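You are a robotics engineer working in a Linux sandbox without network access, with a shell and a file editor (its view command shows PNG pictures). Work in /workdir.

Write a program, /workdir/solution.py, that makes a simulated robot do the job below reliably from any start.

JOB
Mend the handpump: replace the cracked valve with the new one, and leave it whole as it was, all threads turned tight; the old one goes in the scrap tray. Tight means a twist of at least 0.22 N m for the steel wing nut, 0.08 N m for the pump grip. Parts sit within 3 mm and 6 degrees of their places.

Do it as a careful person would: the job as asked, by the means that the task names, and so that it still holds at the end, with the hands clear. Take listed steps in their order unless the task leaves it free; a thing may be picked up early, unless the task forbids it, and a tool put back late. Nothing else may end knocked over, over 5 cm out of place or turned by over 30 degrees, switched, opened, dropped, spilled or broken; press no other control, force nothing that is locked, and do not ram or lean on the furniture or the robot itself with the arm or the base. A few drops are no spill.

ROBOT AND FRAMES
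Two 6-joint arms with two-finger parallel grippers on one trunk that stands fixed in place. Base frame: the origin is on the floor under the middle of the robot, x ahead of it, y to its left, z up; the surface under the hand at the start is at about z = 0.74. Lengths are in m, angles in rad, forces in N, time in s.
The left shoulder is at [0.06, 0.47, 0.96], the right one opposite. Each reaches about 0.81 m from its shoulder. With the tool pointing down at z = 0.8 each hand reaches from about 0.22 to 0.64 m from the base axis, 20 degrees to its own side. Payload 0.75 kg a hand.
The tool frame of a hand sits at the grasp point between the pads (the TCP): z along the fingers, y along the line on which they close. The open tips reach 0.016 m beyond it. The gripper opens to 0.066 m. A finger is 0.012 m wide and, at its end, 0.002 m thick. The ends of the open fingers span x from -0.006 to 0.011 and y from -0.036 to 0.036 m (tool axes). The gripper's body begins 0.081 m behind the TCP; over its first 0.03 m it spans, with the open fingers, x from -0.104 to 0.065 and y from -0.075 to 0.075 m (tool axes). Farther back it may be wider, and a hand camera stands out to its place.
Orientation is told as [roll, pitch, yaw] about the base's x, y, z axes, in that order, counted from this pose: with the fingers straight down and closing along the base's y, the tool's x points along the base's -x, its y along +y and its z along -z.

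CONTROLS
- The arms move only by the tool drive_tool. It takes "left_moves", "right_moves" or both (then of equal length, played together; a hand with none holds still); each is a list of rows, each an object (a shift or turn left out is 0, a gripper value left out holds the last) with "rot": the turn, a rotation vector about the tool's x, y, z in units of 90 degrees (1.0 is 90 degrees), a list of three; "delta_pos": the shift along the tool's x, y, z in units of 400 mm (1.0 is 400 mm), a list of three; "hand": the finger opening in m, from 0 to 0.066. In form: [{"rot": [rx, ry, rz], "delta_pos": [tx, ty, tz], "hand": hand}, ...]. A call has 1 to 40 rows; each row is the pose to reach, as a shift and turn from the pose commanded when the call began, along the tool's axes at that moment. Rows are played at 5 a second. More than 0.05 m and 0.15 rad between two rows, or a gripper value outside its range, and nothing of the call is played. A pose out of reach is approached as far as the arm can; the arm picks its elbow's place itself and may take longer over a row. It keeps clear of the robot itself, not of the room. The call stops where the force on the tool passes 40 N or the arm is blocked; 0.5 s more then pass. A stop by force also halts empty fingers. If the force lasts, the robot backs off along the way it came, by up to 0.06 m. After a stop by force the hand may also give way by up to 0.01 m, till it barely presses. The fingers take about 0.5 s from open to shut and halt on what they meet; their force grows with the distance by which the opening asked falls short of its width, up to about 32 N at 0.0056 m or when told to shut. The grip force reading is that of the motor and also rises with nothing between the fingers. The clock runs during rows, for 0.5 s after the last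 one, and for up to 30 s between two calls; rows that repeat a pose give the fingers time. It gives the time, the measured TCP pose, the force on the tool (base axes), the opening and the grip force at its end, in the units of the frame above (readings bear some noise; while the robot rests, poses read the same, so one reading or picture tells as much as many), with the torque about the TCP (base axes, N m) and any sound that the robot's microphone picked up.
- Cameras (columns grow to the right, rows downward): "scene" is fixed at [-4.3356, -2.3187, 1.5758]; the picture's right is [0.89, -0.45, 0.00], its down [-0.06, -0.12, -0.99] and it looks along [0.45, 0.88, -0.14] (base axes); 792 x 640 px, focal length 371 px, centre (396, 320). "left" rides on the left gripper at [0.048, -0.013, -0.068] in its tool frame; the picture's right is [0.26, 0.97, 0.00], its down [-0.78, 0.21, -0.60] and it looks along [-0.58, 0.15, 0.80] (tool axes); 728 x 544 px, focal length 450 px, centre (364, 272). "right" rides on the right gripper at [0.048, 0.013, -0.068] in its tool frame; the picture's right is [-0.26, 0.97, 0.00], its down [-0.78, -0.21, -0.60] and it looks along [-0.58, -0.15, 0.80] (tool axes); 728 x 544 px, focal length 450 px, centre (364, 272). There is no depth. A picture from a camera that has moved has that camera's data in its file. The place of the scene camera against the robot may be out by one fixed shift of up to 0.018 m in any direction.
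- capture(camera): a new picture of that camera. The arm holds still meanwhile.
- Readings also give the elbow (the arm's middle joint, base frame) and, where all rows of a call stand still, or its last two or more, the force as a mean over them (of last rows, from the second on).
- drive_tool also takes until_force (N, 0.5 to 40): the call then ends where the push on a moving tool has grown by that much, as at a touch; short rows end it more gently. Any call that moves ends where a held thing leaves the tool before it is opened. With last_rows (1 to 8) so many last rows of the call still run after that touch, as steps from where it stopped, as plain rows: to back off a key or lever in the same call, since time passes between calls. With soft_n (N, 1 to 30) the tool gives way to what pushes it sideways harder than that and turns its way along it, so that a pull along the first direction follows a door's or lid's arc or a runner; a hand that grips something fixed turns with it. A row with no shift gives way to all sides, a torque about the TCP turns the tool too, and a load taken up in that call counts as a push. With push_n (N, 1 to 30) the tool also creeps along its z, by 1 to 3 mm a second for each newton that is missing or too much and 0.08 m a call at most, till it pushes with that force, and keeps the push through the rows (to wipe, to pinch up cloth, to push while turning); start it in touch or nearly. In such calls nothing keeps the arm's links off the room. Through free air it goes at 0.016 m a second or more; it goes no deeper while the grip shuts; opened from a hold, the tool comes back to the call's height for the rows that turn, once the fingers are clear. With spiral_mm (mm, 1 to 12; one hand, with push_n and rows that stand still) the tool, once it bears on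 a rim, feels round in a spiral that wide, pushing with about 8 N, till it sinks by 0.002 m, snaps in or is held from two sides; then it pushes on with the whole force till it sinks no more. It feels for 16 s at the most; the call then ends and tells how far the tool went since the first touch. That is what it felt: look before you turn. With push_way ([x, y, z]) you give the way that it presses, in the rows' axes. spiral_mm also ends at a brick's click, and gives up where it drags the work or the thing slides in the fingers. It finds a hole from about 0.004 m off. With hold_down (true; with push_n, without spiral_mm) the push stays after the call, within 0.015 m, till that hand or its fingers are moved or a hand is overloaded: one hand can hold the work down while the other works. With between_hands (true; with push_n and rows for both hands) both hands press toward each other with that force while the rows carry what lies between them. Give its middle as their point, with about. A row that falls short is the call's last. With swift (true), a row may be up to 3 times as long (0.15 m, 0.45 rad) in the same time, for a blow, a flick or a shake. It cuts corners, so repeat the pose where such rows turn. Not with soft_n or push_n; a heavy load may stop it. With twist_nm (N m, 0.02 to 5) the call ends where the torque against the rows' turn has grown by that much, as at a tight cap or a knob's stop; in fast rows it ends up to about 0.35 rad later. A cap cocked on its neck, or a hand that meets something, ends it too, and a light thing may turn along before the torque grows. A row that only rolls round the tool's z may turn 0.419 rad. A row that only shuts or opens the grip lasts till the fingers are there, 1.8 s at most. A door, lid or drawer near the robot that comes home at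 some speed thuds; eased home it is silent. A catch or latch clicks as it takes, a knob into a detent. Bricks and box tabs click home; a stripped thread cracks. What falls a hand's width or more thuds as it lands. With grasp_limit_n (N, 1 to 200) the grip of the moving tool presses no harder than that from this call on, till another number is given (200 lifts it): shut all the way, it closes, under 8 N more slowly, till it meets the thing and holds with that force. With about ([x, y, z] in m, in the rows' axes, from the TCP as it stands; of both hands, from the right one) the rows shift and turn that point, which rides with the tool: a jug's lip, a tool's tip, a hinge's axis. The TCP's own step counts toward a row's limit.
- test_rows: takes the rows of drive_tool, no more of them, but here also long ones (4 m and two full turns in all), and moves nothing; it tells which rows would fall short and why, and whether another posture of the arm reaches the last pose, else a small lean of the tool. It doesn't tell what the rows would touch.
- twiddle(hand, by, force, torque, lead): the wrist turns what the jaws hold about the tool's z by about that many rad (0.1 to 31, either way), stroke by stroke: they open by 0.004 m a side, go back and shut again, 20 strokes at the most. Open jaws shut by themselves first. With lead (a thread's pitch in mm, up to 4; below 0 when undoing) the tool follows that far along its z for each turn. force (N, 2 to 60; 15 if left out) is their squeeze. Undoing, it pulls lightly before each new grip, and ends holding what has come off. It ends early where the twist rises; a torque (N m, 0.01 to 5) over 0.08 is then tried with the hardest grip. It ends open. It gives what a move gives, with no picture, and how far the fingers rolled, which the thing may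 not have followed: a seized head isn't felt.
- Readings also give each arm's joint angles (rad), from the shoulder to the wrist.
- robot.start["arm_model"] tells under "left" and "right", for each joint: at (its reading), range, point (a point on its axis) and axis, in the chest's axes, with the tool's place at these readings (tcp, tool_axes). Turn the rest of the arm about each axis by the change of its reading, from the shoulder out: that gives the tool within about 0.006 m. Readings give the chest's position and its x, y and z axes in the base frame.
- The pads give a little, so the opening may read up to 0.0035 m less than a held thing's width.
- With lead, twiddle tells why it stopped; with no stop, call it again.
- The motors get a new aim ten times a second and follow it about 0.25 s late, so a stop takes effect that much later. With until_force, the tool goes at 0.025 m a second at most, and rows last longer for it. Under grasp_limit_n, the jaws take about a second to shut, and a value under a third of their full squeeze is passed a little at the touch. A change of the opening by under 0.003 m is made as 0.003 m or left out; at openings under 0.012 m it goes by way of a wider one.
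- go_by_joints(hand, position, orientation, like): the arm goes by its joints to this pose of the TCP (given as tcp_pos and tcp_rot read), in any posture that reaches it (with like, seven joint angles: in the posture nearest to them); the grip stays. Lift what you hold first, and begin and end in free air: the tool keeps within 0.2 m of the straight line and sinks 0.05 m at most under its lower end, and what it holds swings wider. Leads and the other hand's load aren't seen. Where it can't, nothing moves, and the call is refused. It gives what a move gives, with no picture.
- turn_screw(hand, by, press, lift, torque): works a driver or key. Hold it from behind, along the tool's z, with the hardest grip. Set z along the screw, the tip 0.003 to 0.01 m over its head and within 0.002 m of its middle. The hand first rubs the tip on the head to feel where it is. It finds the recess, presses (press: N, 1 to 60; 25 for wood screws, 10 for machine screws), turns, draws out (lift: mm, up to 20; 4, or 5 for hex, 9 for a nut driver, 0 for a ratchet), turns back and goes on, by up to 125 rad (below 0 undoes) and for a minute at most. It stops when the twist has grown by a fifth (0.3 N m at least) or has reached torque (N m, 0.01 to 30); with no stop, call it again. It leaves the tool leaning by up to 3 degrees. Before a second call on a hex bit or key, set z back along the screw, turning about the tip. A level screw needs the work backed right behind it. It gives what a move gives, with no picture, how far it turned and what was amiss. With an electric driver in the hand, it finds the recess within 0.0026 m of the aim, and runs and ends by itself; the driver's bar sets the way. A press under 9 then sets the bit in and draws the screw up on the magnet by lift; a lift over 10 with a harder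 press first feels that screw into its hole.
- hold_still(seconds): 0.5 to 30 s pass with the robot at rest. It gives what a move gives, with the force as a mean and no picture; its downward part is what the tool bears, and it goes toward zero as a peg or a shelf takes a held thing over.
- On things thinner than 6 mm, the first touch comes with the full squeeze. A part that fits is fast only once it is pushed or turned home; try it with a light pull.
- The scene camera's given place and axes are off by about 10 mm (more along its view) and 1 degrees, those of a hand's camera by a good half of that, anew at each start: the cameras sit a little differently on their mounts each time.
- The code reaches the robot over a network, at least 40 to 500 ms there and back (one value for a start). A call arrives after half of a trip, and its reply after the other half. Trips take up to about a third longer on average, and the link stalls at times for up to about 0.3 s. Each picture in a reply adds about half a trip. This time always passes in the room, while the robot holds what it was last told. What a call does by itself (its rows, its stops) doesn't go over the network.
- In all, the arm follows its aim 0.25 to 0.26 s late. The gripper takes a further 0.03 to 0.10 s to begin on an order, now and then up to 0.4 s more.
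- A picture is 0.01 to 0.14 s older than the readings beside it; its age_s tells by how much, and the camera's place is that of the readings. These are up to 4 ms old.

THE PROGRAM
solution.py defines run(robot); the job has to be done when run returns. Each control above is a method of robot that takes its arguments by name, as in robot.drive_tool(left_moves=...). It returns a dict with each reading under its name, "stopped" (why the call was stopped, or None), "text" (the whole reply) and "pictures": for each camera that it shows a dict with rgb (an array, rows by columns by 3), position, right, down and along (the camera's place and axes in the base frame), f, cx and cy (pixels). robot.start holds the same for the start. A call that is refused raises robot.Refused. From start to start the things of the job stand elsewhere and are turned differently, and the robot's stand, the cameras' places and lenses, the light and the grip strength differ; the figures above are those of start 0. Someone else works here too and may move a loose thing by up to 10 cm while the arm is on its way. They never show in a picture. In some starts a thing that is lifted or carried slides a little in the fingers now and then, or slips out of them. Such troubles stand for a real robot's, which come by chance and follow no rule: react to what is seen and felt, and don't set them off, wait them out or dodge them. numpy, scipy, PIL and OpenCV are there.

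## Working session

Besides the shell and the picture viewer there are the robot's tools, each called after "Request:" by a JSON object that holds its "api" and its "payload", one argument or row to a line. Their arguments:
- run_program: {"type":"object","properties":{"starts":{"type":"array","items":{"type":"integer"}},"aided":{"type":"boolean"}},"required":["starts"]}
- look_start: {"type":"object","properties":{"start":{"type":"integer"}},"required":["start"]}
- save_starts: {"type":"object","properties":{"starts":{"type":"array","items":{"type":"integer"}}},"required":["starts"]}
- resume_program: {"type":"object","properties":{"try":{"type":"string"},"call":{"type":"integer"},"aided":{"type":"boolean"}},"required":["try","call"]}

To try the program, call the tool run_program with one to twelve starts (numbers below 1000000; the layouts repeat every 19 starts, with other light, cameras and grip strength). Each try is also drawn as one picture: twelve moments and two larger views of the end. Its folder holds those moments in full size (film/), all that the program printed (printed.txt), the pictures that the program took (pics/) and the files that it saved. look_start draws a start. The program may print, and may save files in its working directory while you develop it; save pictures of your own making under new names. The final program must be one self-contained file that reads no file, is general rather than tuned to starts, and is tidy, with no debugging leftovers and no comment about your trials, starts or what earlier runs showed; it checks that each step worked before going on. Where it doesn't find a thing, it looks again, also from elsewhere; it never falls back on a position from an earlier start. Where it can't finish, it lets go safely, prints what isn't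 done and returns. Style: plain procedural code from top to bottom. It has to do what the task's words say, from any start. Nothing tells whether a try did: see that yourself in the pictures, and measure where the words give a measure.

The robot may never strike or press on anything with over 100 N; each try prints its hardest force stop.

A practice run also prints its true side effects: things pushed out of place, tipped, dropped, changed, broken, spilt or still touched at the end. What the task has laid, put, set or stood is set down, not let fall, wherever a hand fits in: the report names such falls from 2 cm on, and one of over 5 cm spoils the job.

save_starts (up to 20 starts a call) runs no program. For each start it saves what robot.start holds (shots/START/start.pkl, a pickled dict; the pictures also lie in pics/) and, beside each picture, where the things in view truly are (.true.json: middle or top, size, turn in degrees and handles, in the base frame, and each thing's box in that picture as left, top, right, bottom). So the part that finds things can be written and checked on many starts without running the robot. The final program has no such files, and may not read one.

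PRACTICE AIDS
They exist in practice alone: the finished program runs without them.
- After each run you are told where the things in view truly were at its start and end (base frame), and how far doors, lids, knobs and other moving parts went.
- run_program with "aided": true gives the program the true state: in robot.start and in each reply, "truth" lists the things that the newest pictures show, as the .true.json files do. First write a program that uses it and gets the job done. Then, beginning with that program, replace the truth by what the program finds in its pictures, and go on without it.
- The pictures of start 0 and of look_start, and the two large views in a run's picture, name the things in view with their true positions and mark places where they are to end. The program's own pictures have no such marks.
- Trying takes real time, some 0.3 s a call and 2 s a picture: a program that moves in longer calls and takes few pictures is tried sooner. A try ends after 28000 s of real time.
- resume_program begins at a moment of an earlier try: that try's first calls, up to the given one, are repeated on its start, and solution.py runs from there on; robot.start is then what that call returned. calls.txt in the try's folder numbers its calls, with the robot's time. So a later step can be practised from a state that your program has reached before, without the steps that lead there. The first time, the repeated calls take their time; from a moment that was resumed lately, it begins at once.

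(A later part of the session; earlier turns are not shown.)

```bash
cd /workdir/dev; cat p45_paths.py p50_calib.py
```

```text
# ---------------------------------------------------------------- keeping clear of things

WORK_AREA = (0.78, -0.42)  # farther ahead or to the right, where other things may stand, the hands keep high
PLATFORM = (0.182, 0.855)  # how far the robot's own body reaches ahead and up


def hand_solids(arm, gap):
    """What the hand takes up, in the tool's frame."""
    side = np.sign(arm["mount"][1, 3])
    solids = [block((-0.029, -0.076, -0.105), (0.027, 0.076, -0.081), "black"),
              block((0.02, 0.013 * side - 0.012, -0.088), (0.065, 0.013 * side + 0.012, -0.065), "black"),
              block((-0.104, -0.023, -0.135), (-0.055, 0.023, -0.09), "black"),
              block((-0.055, -0.02, -0.14), (0.025, 0.02, -0.1), "black"),
              drum((0, 0, -0.22), (0, 0, -0.14), 0.044, "black")]
    for way in (-1, 1):
        ys = sorted([way * (gap / 2 + 0.004), way * (gap / 2 + 0.03)])
        solids += [finger_piece(gap, way, 0.0, 0.062), block((-0.029, ys[0], -0.081), (0.03, ys[1], -0.0455), "black")]
    return solids


def new_thing(solids, at=None):
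    return dict(solids=solids, skin=skin(solids), at=at, holder=None, in_hand=None)


def place_of(thing):
    """A thing's pose, or None if it is not known."""
    return hand_at(thing["holder"]) @ thing["in_hand"] if thing["holder"] else thing["at"]


def note_place(thing, at):
    if thing["holder"]:
        thing["in_hand"] = inverse(hand_at(thing["holder"])) @ at
    else:
        thing["at"] = at


def held_by(arm):
    return [thing for thing in arm["things"].values() if thing["holder"] is arm]


def count_as_held(arm, names):
    for name in names:
        thing = arm["things"][name]
        thing.update(holder=arm, in_hand=inverse(hand_at(arm)) @ thing["at"])
    arm["width"] = arm["gap"]


def count_as_let_go(arm):
    for thing in held_by(arm):
        thing.update(at=place_of(thing), holder=None)
    arm["load"] = 0.0


def at_home(things, name, within=0.003):
    at = place_of(things[name])
    return at is not None and np.linalg.norm(at[:3, 3] - HOMES[name]) < within and not things[name]["holder"]


def clearance_test(arm, gap, without=()):
    """A function that tells how much room the forearm, the hand and its load have at given joint angles."""
    other = arm["other"]
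    cloud = np.vstack([apply(hand_at(other), skin(hand_solids(other, other["gap"]), 0.02))] +
                      [apply(place_of(thing), thing["skin"]) for name, thing in arm["things"].items()
                       if place_of(thing) is not None and thing["holder"] is not arm and name not in without])
    solids = hand_solids(arm, gap)
    for thing in held_by(arm):
        solids += moved(thing["solids"], thing["in_hand"])
    corners, tall = skin(solids, 0.05), cloud[cloud[:, 2] > 0.08][::3]

    def room(joints):
        tool, points, _ = chain(arm, joints + arm["offsets"])
        hand = arm["base"] @ tool
        local = apply(inverse(hand), cloud)
        near = ((local > corners.min(0) - 0.03) & (local < corners.max(0) + 0.03)).all(1)
        x, y, z = apply(tool, corners).T
        heights = apply(hand, corners)[:, 2] - arm["floor"]
        forearm = [drum(*apply(arm["base"], points[2:4]), 0.04, "black")]
        beyond = np.maximum(np.minimum(WORK_AREA[0] - x, y - WORK_AREA[1]), z - BENCH_HEIGHT - 0.28)
        body = (np.vstack([apply(tool, corners), apply(chain(arm, joints)[0], corners)])[:, ::2] - PLATFORM).max(1)
        return min(0.03, distance_to(solids, local[near]), distance_to(forearm, tall), beyond.min(), body.min(),
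                   heights[corners[:, 2] < -0.04].min(), heights.min() + 0.015)

    return room


def raised(arm, hand, height):
    """Joint angles for the pose at another height, drawn in towards the shoulder as far as need be."""
    inward = -np.array([np.cos(bearing(arm, hand[:3, 3])), np.sin(bearing(arm, hand[:3, 3])), 0])
    for back in np.arange(0, 0.2, 0.01):
        joints = joints_for(arm, pose((height - hand[2, 3]) * UP + back * inward) @ hand)
        if joints is not None:
            return joints
    return None


def rows_between(arm, start, end, pace):
    """A smooth run of joint angles from one posture to another."""
    marks = [hand_at(arm, start + share * (end - start)) for share in np.linspace(0, 1, 5)]
    shift, angle = 4 * np.max([apart(a, b) for a, b in zip(marks, marks[1:])], axis=0)
    count = int(np.ceil(max(shift / 0.03, angle / 0.105, np.abs(end - start).max() / 0.16, 0.1) / pace))
    return [start + share * (end - start) for share in eased(count)]


def route(arm, goal, without):
    """The quickest way with room to a posture, by way of postures above and beside its two ends."""
    room = clearance_test(arm, max(arm["gap"], arm["grip"]), without)
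    marks = [arm["joints"], goal]
    ends, rooms = [hand_at(arm, mark) for mark in marks], [room(mark) for mark in marks]
    top = max(end[2, 3] for end in ends)
    for end in ends:
        marks += [raised(arm, end, top + more) for more in (0.0, 0.03, 0.06, 0.1, 0.15, 0.2, 0.26)]
        marks += [raised(arm, pose([x, y, 0]) @ end, height) for x, y in ((-0.06, 0), (0.06, 0), (0, -0.06), (0, 0.06))
                  for height in (end[2, 3] + 0.01, top + 0.06, top + 0.15)]
    marks = [mark for mark in marks if mark is not None]
    hands = [hand_at(arm, mark) for mark in marks]

    def length(one, other):
        return max(np.linalg.norm((hands[one] - hands[other])[:3, 3]) / 0.03, np.abs(marks[one] - marks[other]).max() / 0.13)

    def lack_of_room(one, other):
        lack = 0.0
        for share in sorted(np.linspace(1, 0, int(2.5 * length(one, other)) + 1, endpoint=False), key=lambda s: 7 * s % 1):
            joints = marks[one] + share * (marks[other] - marks[one])
            here, away = room(joints), np.array([apart(hand_at(arm, joints), end)[0] for end in ends])
            if here < min(0.006, *(rooms + 0.03 * away - 0.003)):
                return np.inf
            lack = max(lack, min(0.02, *(rooms + 0.12 * away - 0.003)) - here)
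        return lack

    queue, reached = [(0.0, 0.0, 0, 0, 0.0)], {}
    while queue and 1 not in reached:
        estimate, cost, mark, before, lack = heapq.heappop(queue)
        if mark in reached or estimate == np.inf:
            continue
        if lack < 0:
            lack = lack_of_room(before, mark)
            heapq.heappush(queue, (estimate + 800 * lack, cost + 800 * lack, mark, before, lack))
            continue
        reached[mark] = before, lack
        for other in set(range(len(marks))) - set(reached):
            further = cost + length(mark, other) + 1.5
            heapq.heappush(queue, (further + length(other, 1), further, other, mark, -1.0))
    if 1 not in reached:
        raise Trouble(f"there is no free way for the {arm['side']} arm")
    path, mark = [], 1
    while mark:
        before, lack = reached[mark]
        path, mark = rows_between(arm, marks[before], marks[mark], 0.6 if lack > 0.003 else 1.0) + path, before
        note("   leg", hands[mark][:3, 3], round(lack, 4))  #dev
    return path


def go(arm, hand, without=()):
    """Go to a pose, round whatever stands in the way."""
    for _ in range(2):
        if send(arm, follow(arm, route(arm, reach_for(arm, hand), without))):
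            return
    arm["barred"].append(hand)
    raise Trouble(f"the {arm['side']} arm was stopped on its way")


def make_way(arm):
    """Draw the arm back to its own side."""
    rest = arm["base"] @ pose([0.3, 0.47 * np.sign(arm["shoulder"][1]), 1.1], tool_axes(0, 0))
    if apart(hand_at(arm), rest)[0] > 0.06:
        go(arm, rest)


def ease_of(arm, joints):
    """Above zero where the joints keep well within their ranges."""
    return min((joints - JOINT_LOW - [0, 0, 0.12, 0, 0, 0]).min(), (JOINT_HIGH - joints).min(), joints[4] - 0.3)


def best_of(arm, options, gap, without=(), wanted=0.012):
    """Of options (cost, hand poses, ...), the best one whose poses are all in reach and clear of things.

    Its cost is raised for lack of room. None if there is no such option.
    """
    room, best = clearance_test(arm, gap, without), None
    for option in sorted(options, key=lambda option: option[0]):
        if best and option[0] >= best[0]:
            break
        postures = [joints_for(arm, hand) for hand in option[1]]
        ease = min(-1 if joints is None else ease_of(arm, joints) for joints in postures)
        barred = any((np.array(apart(hand, other)) < (0.02, 0.2)).all() for hand in option[1] for other in arm["barred"])
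        least = min(room(joints) for joints in postures) if ease > 0 and not barred else 0
        cost = option[0] + 100 * max(wanted - least, 0) + 2 * max(0.15 - ease, 0)
        if least > 0.001 and (not best or cost < best[0]):
            best = (cost,) + option[1:]
    return best


# ---------------------------------------------------------------- looking, and learning the arms' errors

def look(arm):
    """A new picture from the hand's camera, with where the joints and the fingers are."""
    picture = arm["robot"].capture(camera=arm["side"])["pictures"][arm["side"]]
    arm["joints"] = refined(arm, arm["joints"], given_camera(picture) @ inverse(arm["given_mount"]), 0.02)
    view = prepare(picture)
    view.update(joints=arm["joints"], gap=arm["gap"], camera=hand_at(arm) @ arm["mount"])
    keep(arm, view)  #dev
    return view


def scenery(arm, view, without=()):
    """Whatever else is known, as something that can hide a thing or lie behind it."""
    other = arm["other"]
    solids = BENCH + moved(fingers(view["gap"]), view["camera"] @ inverse(arm["mount"]), HIDES)
    if np.linalg.norm(hand_at(other)[:2, 3]) < 0.3:
        solids += moved(hand_solids(other, other["gap"]), hand_at(other), HIDES)
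    for name, thing in arm["things"].items():
        if name not in without and place_of(thing) is not None:
            solids += moved(thing["solids"], place_of(thing), HIDES)
    return solids


def learn_mount(arm, views):
    """Find the camera's place on the hand from the fingers in its pictures. Tells whether two of them agree on it."""
    def refitted(view, start, reaches):
        motion, share, count, _ = fit(view, fingers(view["gap"]), start, start[:3, 3], [0.01] * 3 + [0.006] * 3, reaches)
        note("mount", share, count, (inverse(motion) @ start - arm["mount"])[:3, 3] * 1000)  #dev
        return share * (count > 100), inverse(motion) @ start

    starts = [refitted(view, pose(shift) @ arm["mount"], (60, 30, 12, 5, 3))[1] for view in views
              for shift in (-0.006 * UP, 0.006 * UP)]
    results = max(([refitted(view, start, (5, 3)) for view in views] for start in starts),
                  key=lambda results: sum(share for share, _ in results))
    mounts = np.array([mount for share, mount in results if share > 0.8])
    if len(mounts) > 1:
        arm["mount"] = pose(mounts[:, :3, 3].mean(0), Rotation.from_matrix(mounts[:, :3, :3]).mean().as_matrix())
    return len(mounts) > 1


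def blue_of(view):
    return view["tint"][..., 0] > 0.08


def aim_by_blue(view, solids, camera, hiding):
    """Turn the camera so that the model's blue covers the picture's. Returns it and how well the two agree."""
    cell, margin = 8, 14
    wide = dict(view, centre=view["centre"] + margin * cell, size=view["size"] + 2 * margin * cell)
    model = stuff_map(wide, solids, camera, cell) == STUFFS.index("blue")
    free = np.isin(stuff_map(view, hiding, camera, cell), [STUFFS.index("room"), STUFFS.index("wood")])
    seen = cv2.resize(blue_of(view).astype(np.float32), free.shape[::-1], interpolation=cv2.INTER_AREA)
    score = cv2.matchTemplate(model.astype(np.float32), ((2 * seen - 1) * free).astype(np.float32), cv2.TM_CCORR)
    shift = (np.array(np.unravel_index(score.argmax(), score.shape))[::-1] - margin) * cell
    rays = rays_through(view, camera, [view["centre"], view["centre"] + shift])
    return pose(camera[:3, 3], turn(np.cross(*rays)) @ camera[:3, :3]), score.max() / max(model.sum(), 1)


def fit_pump(arm, view, rough, without=()):
    """The camera's pose at which the pump fits the picture, and its covariance. None, if it does not fit."""
    names = [name for name in ("base", "cage") + STACKED if at_home(arm["things"], name) and name not in without]
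    solids = sum((moved(arm["things"][name]["solids"], place_of(arm["things"][name])) for name in names), [])
    if rough:
        view = dict(view, camera=aim_by_blue(view, solids, view["camera"], scenery(arm, view, arm["things"]))[0])
    motion, share, count, covariance = fit(
        view, solids, view["camera"], view["camera"][:3, 3], [0.1] * 3 + [0.02] * 3 if rough else [0.02] * 3 + [0.004] * 3,
        (24, 16, 8, 4, 3) if rough else (8, 4, 3), scenery(arm, view, names))
    camera = inverse(motion) @ view["camera"]
    note("sight", round(share, 2), count, "off", (camera - hand_at(arm) @ arm["mount"])[:3, 3] * 1000, np.degrees(apart(camera, hand_at(arm) @ arm["mount"])[1]).round(2))  #dev
    return (camera, covariance) if share >= 0.6 and count >= 120 else (None, None)


def sight_pump(arm, view, rough=False, without=()):
    """Learn the camera's place and the arm's errors from the pump in a picture. Tells whether it shows there."""
    camera, covariance = fit_pump(arm, view, rough, without)
    if camera is None:
        return False
    _, points, axes = chain(arm, view["joints"])
    place = apply(inverse(arm["base"]), camera[:3, 3])
    rates = np.vstack([arm["base"][:3, :3] @ axes.T, arm["base"][:3, :3] @ np.cross(axes, place - points).T])
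    covariance = 2 * covariance + 0.0005 ** 2 * rates @ rates.T + np.diag([0.0005 ** 2] * 3 + [0.0001 ** 2] * 3)
    arm["sightings"].append((view["joints"], camera, np.linalg.inv(np.linalg.cholesky(covariance))))
    learn_errors(arm)
    view["camera"] = camera
    return True


def learn_errors(arm):
    """Fit the joints' offsets and the base's place to all sightings of the pump."""
    first = arm.setdefault("first_base", arm["base"])
    mount = arm.setdefault("first_mount", arm["mount"])
    pivot = apply(first, arm["shoulder"])
    spread = np.r_[np.radians([1, 0.6, 0.6, 4, 2, 4]), np.radians([0.5, 0.5]), arm["base_doubt"], 0.01,
                   np.radians([0.1] * 3), [0.0002] * 3]

    def install(values):
        values = values * spread
        arm["offsets"] = values[:6]
        arm["base"] = about(pivot, values[6:9], values[9:12]) @ first
        arm["mount"] = about((0, 0, 0), values[12:15], values[15:]) @ mount

    def misses(values):
        install(values)
        out = [values]
        for joints, camera, weight in arm["sightings"]:
            model = hand_at(arm, joints) @ arm["mount"]
            miss = weight @ np.r_[turn_vector(model[:3, :3] @ camera[:3, :3].T), (model - camera)[:3, 3]]
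            out.append(miss / (1 + miss @ miss / 25) ** 0.25)
        return np.concatenate(out)

    arm["errors"] = least_squares(misses, arm.get("errors", np.zeros(len(spread))), max_nfev=12, xtol=1e-4).x
    install(arm["errors"])


def watching(arm, target, axes, distance):
    """The hand's pose that has the target near the middle of its picture, a little away from the fingers."""
    return pose(target - axes @ apply(arm["mount"], distance * unit([0, -0.1, 1])), axes)


def look_at(arm, target, distance, lean=0.0, swing=0.0, spin=0.0):
    """Take a picture of a place, as nearly as can be with this lean and swung this far round it."""
    target, options = np.asarray(target, float), []
    wanted = bearing(arm, target) + swing
    hiding = [solid for thing in arm["things"].values() if thing["holder"] is None and thing["at"] is not None
              for solid in moved(thing["solids"], thing["at"])]
    for farther in (1.0, 1.2, 1.5):
        for more in np.radians(np.arange(-30, 61, 10)):
            for aside in np.radians(np.arange(-105, 106, 15)):
                hand = watching(arm, target, tool_axes(wanted + aside, lean + more, spin), distance * farther)
                options.append((abs(more) + 0.4 * abs(aside) + 1.5 * (farther - 1), [hand]))
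    eyes = np.array([apply(option[1][0], arm["mount"][:3, 3]) for option in options])
    start = target + 0.1 * unit(eyes - target)
    blocked = [cast(hiding, a, unit(b - a)[None])[1][0] >= 0 if option[0] < 1.0 else True
               for a, b, option in zip(start, eyes, options)]
    best = best_of(arm, [(cost + 0.8 * hidden, hands) for (cost, hands), hidden in zip(options, blocked)], OPEN, wanted=0.025)
    if best is None:
        return None
    if not held_by(arm):
        arm["grip"] = OPEN
    go(arm, best[1][0])
    return look(arm)


def learn_camera(arm):
    """Find the camera's place on the hand, with the fingers against the bench."""
    for y in (0.3, 0.15, 0.0):
        look_from = watching(arm, apply(arm["base"], [0.42, y * np.sign(arm["shoulder"][1]), BENCH_HEIGHT]),
                             tool_axes(yaw_of(arm["base"]) - 0.5 * np.sign(arm["shoulder"][1]), -0.35), 0.42)
        go(arm, look_from)
        views = [look(arm)]
        for gap in (0.045, 0.025):
            set_grip(arm, gap)
            views.append(look(arm))
        arm["grip"] = OPEN
        if learn_mount(arm, views):
            return
    raise Trouble(f"the {arm['side']} camera does not show its fingers")


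def blue_middle(arm, view, height, usable=True):
    """The middle of what is blue over the bench, taken to be at this height. None if there is too little of it."""
    eye = view["camera"][:3, 3]
    rays = rays_through(view, view["camera"], np.argwhere(blue_of(view) & usable)[:, ::-1])
    rays = rays[rays[:, 2] < -0.15]
    spots = eye + rays * (height - eye[2]) / rays[:, 2:]
    x, y, _ = apply(inverse(arm["base"]), spots).T
    spots = spots[(x > 0.2) & (x < WORK_AREA[0]) & (y > WORK_AREA[1] + 0.1)]
    return np.median(spots, axis=0) if len(spots) > 1200 else None


def set_base(arm, view, base):
    arm["base"] = arm["other"]["base"] = base
    view["camera"] = hand_at(arm) @ arm["mount"]


def find_pump(arm):
    """Find the pump on the bench, and the side that its spout is on. From then on, poses are counted from it."""
    things, first = arm["things"], arm["base"]
    solids = sum((things[name]["solids"] for name in ("base",) + STACKED), [])
    for swing in (0.0, 0.7, -0.7):
        for y in (0.2, -0.05, 0.45):
            view = look_at(arm, [0.47, y, 0.1], 0.36, -0.1, swing)
            middle = blue_middle(arm, view, 0.11) if view else None
            if middle is None:
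                continue
            hiding, hand = scenery(arm, view, things), inverse(first) @ hand_at(arm)
            bases = [inverse(spun(yaw, middle * [1, 1, 0])) @ first for yaw in np.radians(np.arange(0, 360, 15))]
            scores = [aim_by_blue(view, solids, base @ hand @ arm["mount"], moved(hiding, base @ inverse(first)))[1]
                      for base in bases]
            note("pump", middle, np.round(scores, 2))  #dev
            for best in np.argsort(scores)[::-1][:4]:
                set_base(arm, view, bases[best])
                camera = fit_pump(arm, view, True)[0]
                if camera is not None:
                    hiding = moved(fingers(view["gap"]), camera @ inverse(arm["mount"])) + BARREL + HEAD + COVER + PLUNGER
                    as_is, turned = (tint_miss(view, moved(SPOUT, spun(yaw)), camera, hiding) > 0.33 for yaw in (0, np.pi))
                    note("spout", [tint_miss(view, moved(SPOUT, spun(yaw)), camera, hiding) for yaw in (0, np.pi)])  #dev
                    set_base(arm, view, spun(np.pi * as_is) @ bases[best])
                    if as_is != turned and sight_pump(arm, view, True):
                        return
            set_base(arm, view, first)
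    raise Trouble("the pump is not to be found")


def learn_arm(arm, tour):
    """Look at the pump from several sides (distance, lean, swing, spin) till the arm's errors are known."""
    for spare in (0.0, 0.25):
        for distance, lean, swing, spin in tour:
            view = look_at(arm, 0.12 * UP, distance, lean, swing + spare, spin)
            if view:
                sight_pump(arm, view, len(arm["sightings"]) < 4) or sight_pump(arm, view, True)
            arm["floor"] = (ABOVE_ALL, ABOVE_ALL, 0.03, 0.0)[min(len(arm["sightings"]), 3)]
        if len(arm["sightings"]) >= max(len(tour) - 1, 3):
            note("offsets", arm["side"], np.degrees(arm["offsets"]), arm["errors"], inverse(arm["base"])[:3, 3])  #dev
            return
    raise Trouble(f"the {arm['side']} camera does not make out the pump")
```

```bash
cd /workdir/dev; cat p60_things.py p65_carry.py
```

```text
# ---------------------------------------------------------------- finding things

STANDING = [0.004, 0.004, 0.1, 0.004, 0.004, 0.0005]  # how far a fit may turn and shift a thing that stands level
IN_FINGERS = [0.08, 0.08, 0.05, 0.003, 0.003, 0.002]
ANY_WAY = [0.1, 0.1, 0.1, 0.005, 0.005, 0.005]


def refit(arm, view, name, at, spread, reaches=(10, 5, 3), without=()):
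    """Fit a thing that is about at this pose. Returns its pose and the share of its edges that match."""
    solids, behind = arm["things"][name]["solids"], scenery(arm, view, [name, *without])
    pivot = apply(at, arm["things"][name]["skin"].mean(0))
    motion, share, count, _ = fit(view, moved(solids, at), view["camera"], pivot, spread, reaches, behind, 3.0)
    miss = tint_miss(view, moved(solids, motion @ at), view["camera"], behind)
    note("refit", name, round(share, 2), count, round(float(miss), 2), (motion @ at)[:3, 3] * 1000, "yaw", np.degrees(yaw_of(motion @ at)).round(1), "moved", (motion @ at - at)[:3, 3] * 1000, np.degrees(turn_vector(motion[:3, :3])))  #dev
    return motion @ at, share * (count > 45 and miss < 0.25)


def best_fit(arm, view, name, guesses, spread, reaches=(10, 5, 3), least=0.6, without=()):
    """Note where a thing is, if it fits the picture from one of the guesses. Tells whether it does."""
    at, share = None, 0.0
    for guess in guesses:
        if share < 0.75:
            at, share = max((at, share), refit(arm, view, name, guess, spread, reaches, without), key=lambda r: r[1])
    if share >= least:
        note_place(arm["things"][name], at)
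    return share >= least


def open_bench(arm, view, without):
    """The pixels that no known thing takes up."""
    cells = stuff_map(view, scenery(arm, view, without), view["camera"], 8) == STUFFS.index("wood")
    cells = cv2.erode(cells.astype(np.uint8), np.ones((2, 2), np.uint8))
    return cv2.resize(cells, tuple(int(n) for n in view["size"]), interpolation=cv2.INTER_NEAREST)


def tray_guesses(arm, view):
    """Poses of grey patches on the bench that have the size of the tray."""
    usable = open_bench(arm, view, ["tray"])
    tint = view["tint"][..., 0]
    grey = (tint > np.percentile(tint[usable > 0], 30) + 0.11) & (usable > 0)
    cell, corner = 0.002, view["camera"][:3, 3] * [1, 1, 0] + [-0.6, -0.6, 0.02]
    grid = corner + cell * np.dstack(np.meshgrid(np.arange(600), np.arange(600)) + (np.zeros((600, 600)),))
    plan = cv2.remap(grey.astype(np.uint8), project(view, view["camera"], grid).clip(-9, 9999).astype(np.float32), None,
                     cv2.INTER_NEAREST)
    plan = cv2.morphologyEx(cv2.morphologyEx(plan, cv2.MORPH_OPEN, np.ones((3, 3))), cv2.MORPH_CLOSE, np.ones((7, 7)))
    guesses = []
    for outline in cv2.findContours(plan, cv2.RETR_EXTERNAL, cv2.CHAIN_APPROX_SIMPLE)[0]:
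        middle, sides, angle = cv2.minAreaRect(outline)
        if 0.085 < cell * min(sides) < 0.15 and 0.11 < cell * max(sides) < 0.18:
            guesses += [spun(np.radians(angle + more), [*(corner[:2] + cell * np.array(middle)), 0]) @ pose([x, y, 0])
                        for x, y in 0.015 * np.array([(0, 0), (1, 0), (-1, 0), (0, 1), (0, -1)]) for more in (0, 90)]
    return guesses


def spot(arm, view, name, middle, radius):
    """Look for a thing that stands on the bench within this far of a place. Tells whether it is found."""
    thing = arm["things"][name]
    known = [] if thing["at"] is None else [spun(yaw_of(thing["at"]), thing["at"][:3, 3] * [1, 1, 0])]
    spread = STANDING[:5] + [arm["height_doubt"]]
    if best_fit(arm, view, name, known, spread, least=0.68):
        return True
    if name == "tray":
        return best_fit(arm, view, name, tray_guesses(arm, view), np.multiply(spread, [1, 1, 1, 3, 3, 1]), (16, 10, 5, 3), 0.65)
    yaws = np.radians(np.arange(0, 180, 12)) if name in NUTS else [yaw_of(known[0]) if known else 0.0]
    guesses = likely_places(view, thing["solids"], view["camera"], [spun(yaw) for yaw in yaws], np.asarray(middle), radius,
                            open_bench(arm, view, [name]))
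    return best_fit(arm, view, name, guesses, spread, (6, 4, 3), least=0.62)


def bench_places(arm):
    """Places from which the arm can search its part of the bench."""
    left = np.sign(arm["shoulder"][1])
    places = [(0.36, 0.0), (0.56, -0.12), (0.56, 0.12), (0.35, 0.22 * left), (0.56, 0.36 * left), (0.35, 0.45 * left)]
    return [apply(arm["base"], [x, y, BENCH_HEIGHT]) * [1, 1, 0] for x, y in places if y > WORK_AREA[1] + 0.1]


def find(arm, name):
    """Find a thing on the bench: round about where it was, then with both arms all over the bench."""
    thing = arm["things"][name]
    plan = [] if thing["at"] is None else [(arm, thing["at"][:3, 3] * [1, 1, 0], swing) for swing in (0.0, 0.9, -0.9)]
    for swing in (0.0, 0.8, -0.8):
        plan += [(one, place, swing) for one in (arm, arm["other"]) for place in bench_places(one)]
    for looker, place, swing in plan:
        make_way(looker["other"])
        view = look_at(looker, place, 0.28, -0.15, swing)
        if view and spot(looker, view, name, place, 0.2):
            return
        if view:
            thing["at"] = None
    raise Trouble(f"the {name} is not to be found")


def on_bench(thing):
    return thing["at"] is None or thing["at"][2, 3] < 0.012


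def see_on_rod(arm, view, name):
    """Note a nut's height and turn on its rod. Tells whether it is there."""
    thing = arm["things"][name]
    spread = [0.01, 0.01, 0.2, 0.0007, 0.0007, 0.001]
    known = [] if on_bench(thing) else [spun(yaw_of(thing["at"]), [*HOMES[name][:2], thing["at"][2, 3]])]
    if best_fit(arm, view, name, known, spread, least=0.68):
        return True
    rests = [spun(yaw, (COVER_TOP + height) * UP) for yaw in np.radians(np.arange(0, 180, 12)) for height in (0.001, 0.006)]
    guesses = likely_places(view, thing["solids"], view["camera"], rests, HOMES[name], 0.001, 1.0)
    return best_fit(arm, view, name, known + guesses, spread, (6, 4, 3), least=0.5)


def see_in_pump(arm, view, name):
    """Note how a part sits in the pump. Tells whether it is there."""
    sight_pump(arm, view, without=[name])
    if name in NUTS:
        return see_on_rod(arm, view, name)
    home = spun(yaw_of(arm["things"][name]["at"]), HOMES[name])
    cocked = [about(HOMES[name] + 0.018 * way, 0.25 * np.cross(way, -UP), -0.002 * way) @ home
              for way in (turn(angle * UP)[:, 0] for angle in np.arange(6) * np.pi / 3)]
    at, share = refit(arm, view, name, home, [0.02, 0.02, 0.01, 0.002, 0.002, 0.001])
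    if share < 0.65 and best_fit(arm, view, name, cocked + [above(home, 0.007)], ANY_WAY, least=max(share + 0.2, 0.62)):
        return True
    if share > 0.45:
        arm["things"][name]["at"] = at
    return share > 0.45


def find_in_pump(arm, name):
    """Look whether a part is in the pump."""
    make_way(arm["other"])
    for swing in (0.0, 0.6, -0.6):
        view = look_at(arm, HOMES[name], 0.2, 0.0, swing)
        if view and see_in_pump(arm, view, name):
            return True
    return False


# ---------------------------------------------------------------- carrying the small parts

LEANS = np.radians([0, 7, 14, 21, 28, 35, 42])
HOVER = 0.045
NUDGES = 0.001 * np.array([(0, 0, 0), (0, 0, 0), (1, 0, 0), (-1, 0, 0), (0, 1, 0), (0, -1, 0),
                           (1.5, 1.5, 0), (-1.5, -1.5, 0), (1.5, -1.5, 0), (-1.5, 1.5, 0)])


def grasps_of(name, lean):
    """The hand's poses, in a part's own frame, from which it can be taken with this lean."""
    azimuths = [90, -90, 70, -70, 110, -110] if name in NUTS else np.arange(-180, 180, 10)
    height = GRIPS[name]["height"] + 0.004 * np.sin(lean)
    return [tips_at(height * UP, tool_axes(np.radians(azimuth), lean)) for azimuth in azimuths]


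def awkwardness(arm, hand):
    """A cost for leaning the hand and for turning it away from the arm's own direction."""
    return np.arccos(np.clip(-hand[2, 2], -1, 1)) + 0.1 * abs(wrap(heading(-hand[:3, 0]) - bearing(arm, hand[:3, 3])))


def way_to_take(arm, name, at, leans):
    """The best way to take a part at a pose: (cost, [hand, hand above it]), or None. Leans come with their costs."""
    last = arm["things"][name].get("grasp")
    options = [(cost + awkwardness(arm, at @ grasp) + (0 if last is None else 0.3 * (apart(grasp, last)[1] > 0.1))
                + (abs(grasp[1, 1]) if name in NUTS else 0), [at @ grasp, above(at @ grasp, HOVER)])
               for lean, cost in leans.items() for grasp in grasps_of(name, lean)]
    return best_of(arm, options, GRIPS[name]["opening"], [name])


def leans_for(arm, name, place):
    """The leans with which a part can be set down at a place, with their costs."""
    leans = {}
    for lean in LEANS:
        turns = np.radians([0, 45, 90, 135]) if name in NUTS else [0.0]
        ways = [way_to_take(arm, name, spun(yaw, place), {lean: 0.0}) for yaw in turns]
        if any(ways):
            leans[lean] = min(way[0] for way in ways if way) - lean
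    return leans


def take(arm, name, leans):
    """Pick a part up, after a last look at it from close by."""
    thing = arm["things"][name]
    make_way(arm["other"])
    for _ in range(3):
        way = way_to_take(arm, name, thing["at"], leans)
        if way is None:
            raise Slipped(f"the {arm['side']} hand cannot get at the {name}")
        grasp, before = inverse(thing["at"]) @ way[1][0], thing["at"]
        arm["grip"] = GRIPS[name]["opening"]
        go(arm, way[1][1])
        view = look(arm)
        if not (spot(arm, view, name, before[:3, 3], 0.05) if on_bench(thing) else see_in_pump(arm, view, name)):
            raise Slipped(f"the {name} is not where it was")
        if apart(before, thing["at"])[0] < 0.008 and (name not in NUTS or apart(before, thing["at"])[1] < 0.2):
            break
    hand = (thing["at"] if name in NUTS else pose(thing["at"][:3, 3], before[:3, :3])) @ grasp
    glide(arm, hand, 0.003, glide(arm, above(hand, 0.008), 0.01))
    set_grip(arm, 0.0)
    if abs(arm["gap"] - GRIPS[name]["width"]) > 0.004:
        set_grip(arm, GRIPS[name]["opening"], 1)
        glide(arm, above(hand, HOVER), 0.012)
        raise Slipped(f"the fingers missed the {name}")
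    count_as_held(arm, [name])
    thing["grasp"], thing["in_hand"][1, 3] = grasp, inverse(grasp)[1, 3]
    glide(arm, above(hand, 0.03), 0.008)


def see_in_hand(arm, view, name):
    """Measure how a part sits in the fingers."""
    at = place_of(arm["things"][name])
    guesses = [at] + [about(hand_at(arm)[:3, 3], way * 0.25 * hand_at(arm)[:3, 1]) @ at for way in (-1, 1)]
    return best_fit(arm, view, name, guesses, IN_FINGERS, (16, 8, 4, 3), least=0.5)


def way_to_put(arm, name, place, height=HOVER):
    """The best pose for a held part, upright at a place, or None."""
    thing = arm["things"][name]
    options = []
    for yaw in np.radians(np.arange(-180, 180, 10)):
        hand = spun(yaw, place) @ inverse(thing["in_hand"])
        cost = awkwardness(arm, hand) + (abs(yaw) if name == "cage" and place[2] > SEAT_FLOOR else 0)
        options.append((cost, [above(hand, min(height, 0.02)), above(hand, HOVER)], spun(yaw, place)))
    way = best_of(arm, options, arm["gap"] + 0.012, ["new valve"] if name == "cage" else [])
    return None if way is None else way[2]


def bring_over(arm, name, place, height):
    """Carry a held part, upright, to a height above a place. Returns the pose that it is to have there."""
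    at = way_to_put(arm, name, place, height)
    if at is None:
        raise Slipped(f"the {name} cannot be put there as it is held")
    go(arm, above(at @ inverse(arm["things"][name]["in_hand"]), height))
    return at


def let_go(arm, name):
    count_as_let_go(arm)
    set_grip(arm, GRIPS[name]["opening"])
    glide(arm, above(hand_at(arm), HOVER), 0.012)


def lower(arm, name, at):
    """Stand a held part at a pose that it hangs over."""
    thing = arm["things"][name]
    hand = at @ inverse(thing["in_hand"])
    glide(arm, above(hand, -0.001), 0.003, glide(arm, above(hand, 0.008), 0.01))
    let_go(arm, name)
    thing["at"] = spun(yaw_of(thing["at"]), [*thing["at"][:2, 3], at[2, 3]])


def set_down(arm, name, place):
    """Stand a held part on the bench, and see that it stands."""
    at = bring_over(arm, name, place, HOVER)
    see_in_hand(arm, look(arm), name)
    lower(arm, name, at)
    if not spot(arm, look(arm), name, place, 0.05):
        raise Slipped(f"the {name} does not stand where it was put")


def fit_in(arm, name, place, rim):
    """Lower a held part into its narrow place in the pump. Where it misses, it stays `rim` higher and is tried again."""
    thing = arm["things"][name]
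    at = bring_over(arm, name, place, rim + (0.018 if name == "cage" else 0.013))
    for nudge in NUDGES:
        view = look(arm)
        sight_pump(arm, view)
        see_in_hand(arm, view, name)
        hand = pose(nudge) @ at @ inverse(thing["in_hand"])
        lead = home_in(arm, above(hand, rim + 0.003), 0.008)
        glide(arm, above(hand, rim - 0.0055), 0.002, lead, above(hand, rim + 0.003))
        if name in NUTS:
            see_in_hand(arm, look(arm), name)
        miss = place_of(thing)[:3, 3] - place
        note("in", name, miss * 1000)  #dev
        if miss[2] < rim - 0.0025 and np.hypot(*miss[:2]) < (0.0018 if name in NUTS else 0.003):
            if rim > 0.006:
                glide(arm, above(hand, -0.0005), 0.003, lead, above(hand, rim - 0.0055))
            let_go(arm, name)
            thing["at"] = at
            return
        glide(arm, above(hand, rim + 0.013), 0.005)
    glide(arm, above(hand, HOVER), 0.008)
    set_down(arm, name, free_place([arm], name))
    raise Slipped(f"the {name} does not go into its place")


def free_place(arms, name):
    """A place on the bench that is clear of all things and in easy reach: before the pump, or between two arms."""
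    arm = arms[0]
    wanted = np.array([-0.165, 0.07]) if len(arms) == 1 else apply(arm["base"], [0.32, 0.0, BENCH_HEIGHT])[:2]
    cloud = np.vstack([apply(place_of(thing), thing["skin"])[::5, :2] for other, thing in arm["things"].items()
                       if other != name and place_of(thing) is not None])
    steps = np.arange(-0.25, 0.251, 0.01)
    shifts = sorted(np.dstack(np.meshgrid(steps, steps)).reshape(-1, 2), key=np.linalg.norm)
    for farthest in (0.56, 0.6, 0.65):
        for place in np.c_[wanted + shifts, np.zeros(len(shifts))]:
            world = apply(inverse(arm["base"]), place)
            reaches = [np.linalg.norm((world - one["shoulder"])[:2]) for one in arms]
            in_the_way = np.linalg.norm(place) < 0.165 or (place[1] > 0.09 and place[0] > -0.16)
            if (world[0] > 0.3 and 0.23 < min(reaches) and max(reaches) < farthest and not in_the_way
                    and np.linalg.norm(cloud - place[:2], axis=1).min() > 0.055):
                return place
    raise Trouble(f"there is no room on the bench for the {name}")


def fetch(arm, name, place):
    """Get a part into the hand so that it can be put at a place; by way of the bench, where need be."""
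    thing = arm["things"][name]
    if thing["holder"] is arm and way_to_put(arm, name, place) is not None:
        return
    leans = leans_for(arm, name, place)
    for one in (arm, arm["other"]):
        may_take = not thing["holder"] and (on_bench(thing) or one["side"] == "left")
        if may_take and one is arm and way_to_take(arm, name, thing["at"], leans):
            break
        if may_take or thing["holder"] is one:
            between = free_place([arm] if one is arm and arm["side"] == "left" else [arm, arm["other"]], name)
            leans_between = leans_for(one, name, between)
            if may_take and way_to_take(one, name, thing["at"], leans_between):
                take(one, name, leans_between)
            if thing["holder"] is one:
                set_down(one, name, between)
                break
    take(arm, name, leans)
```

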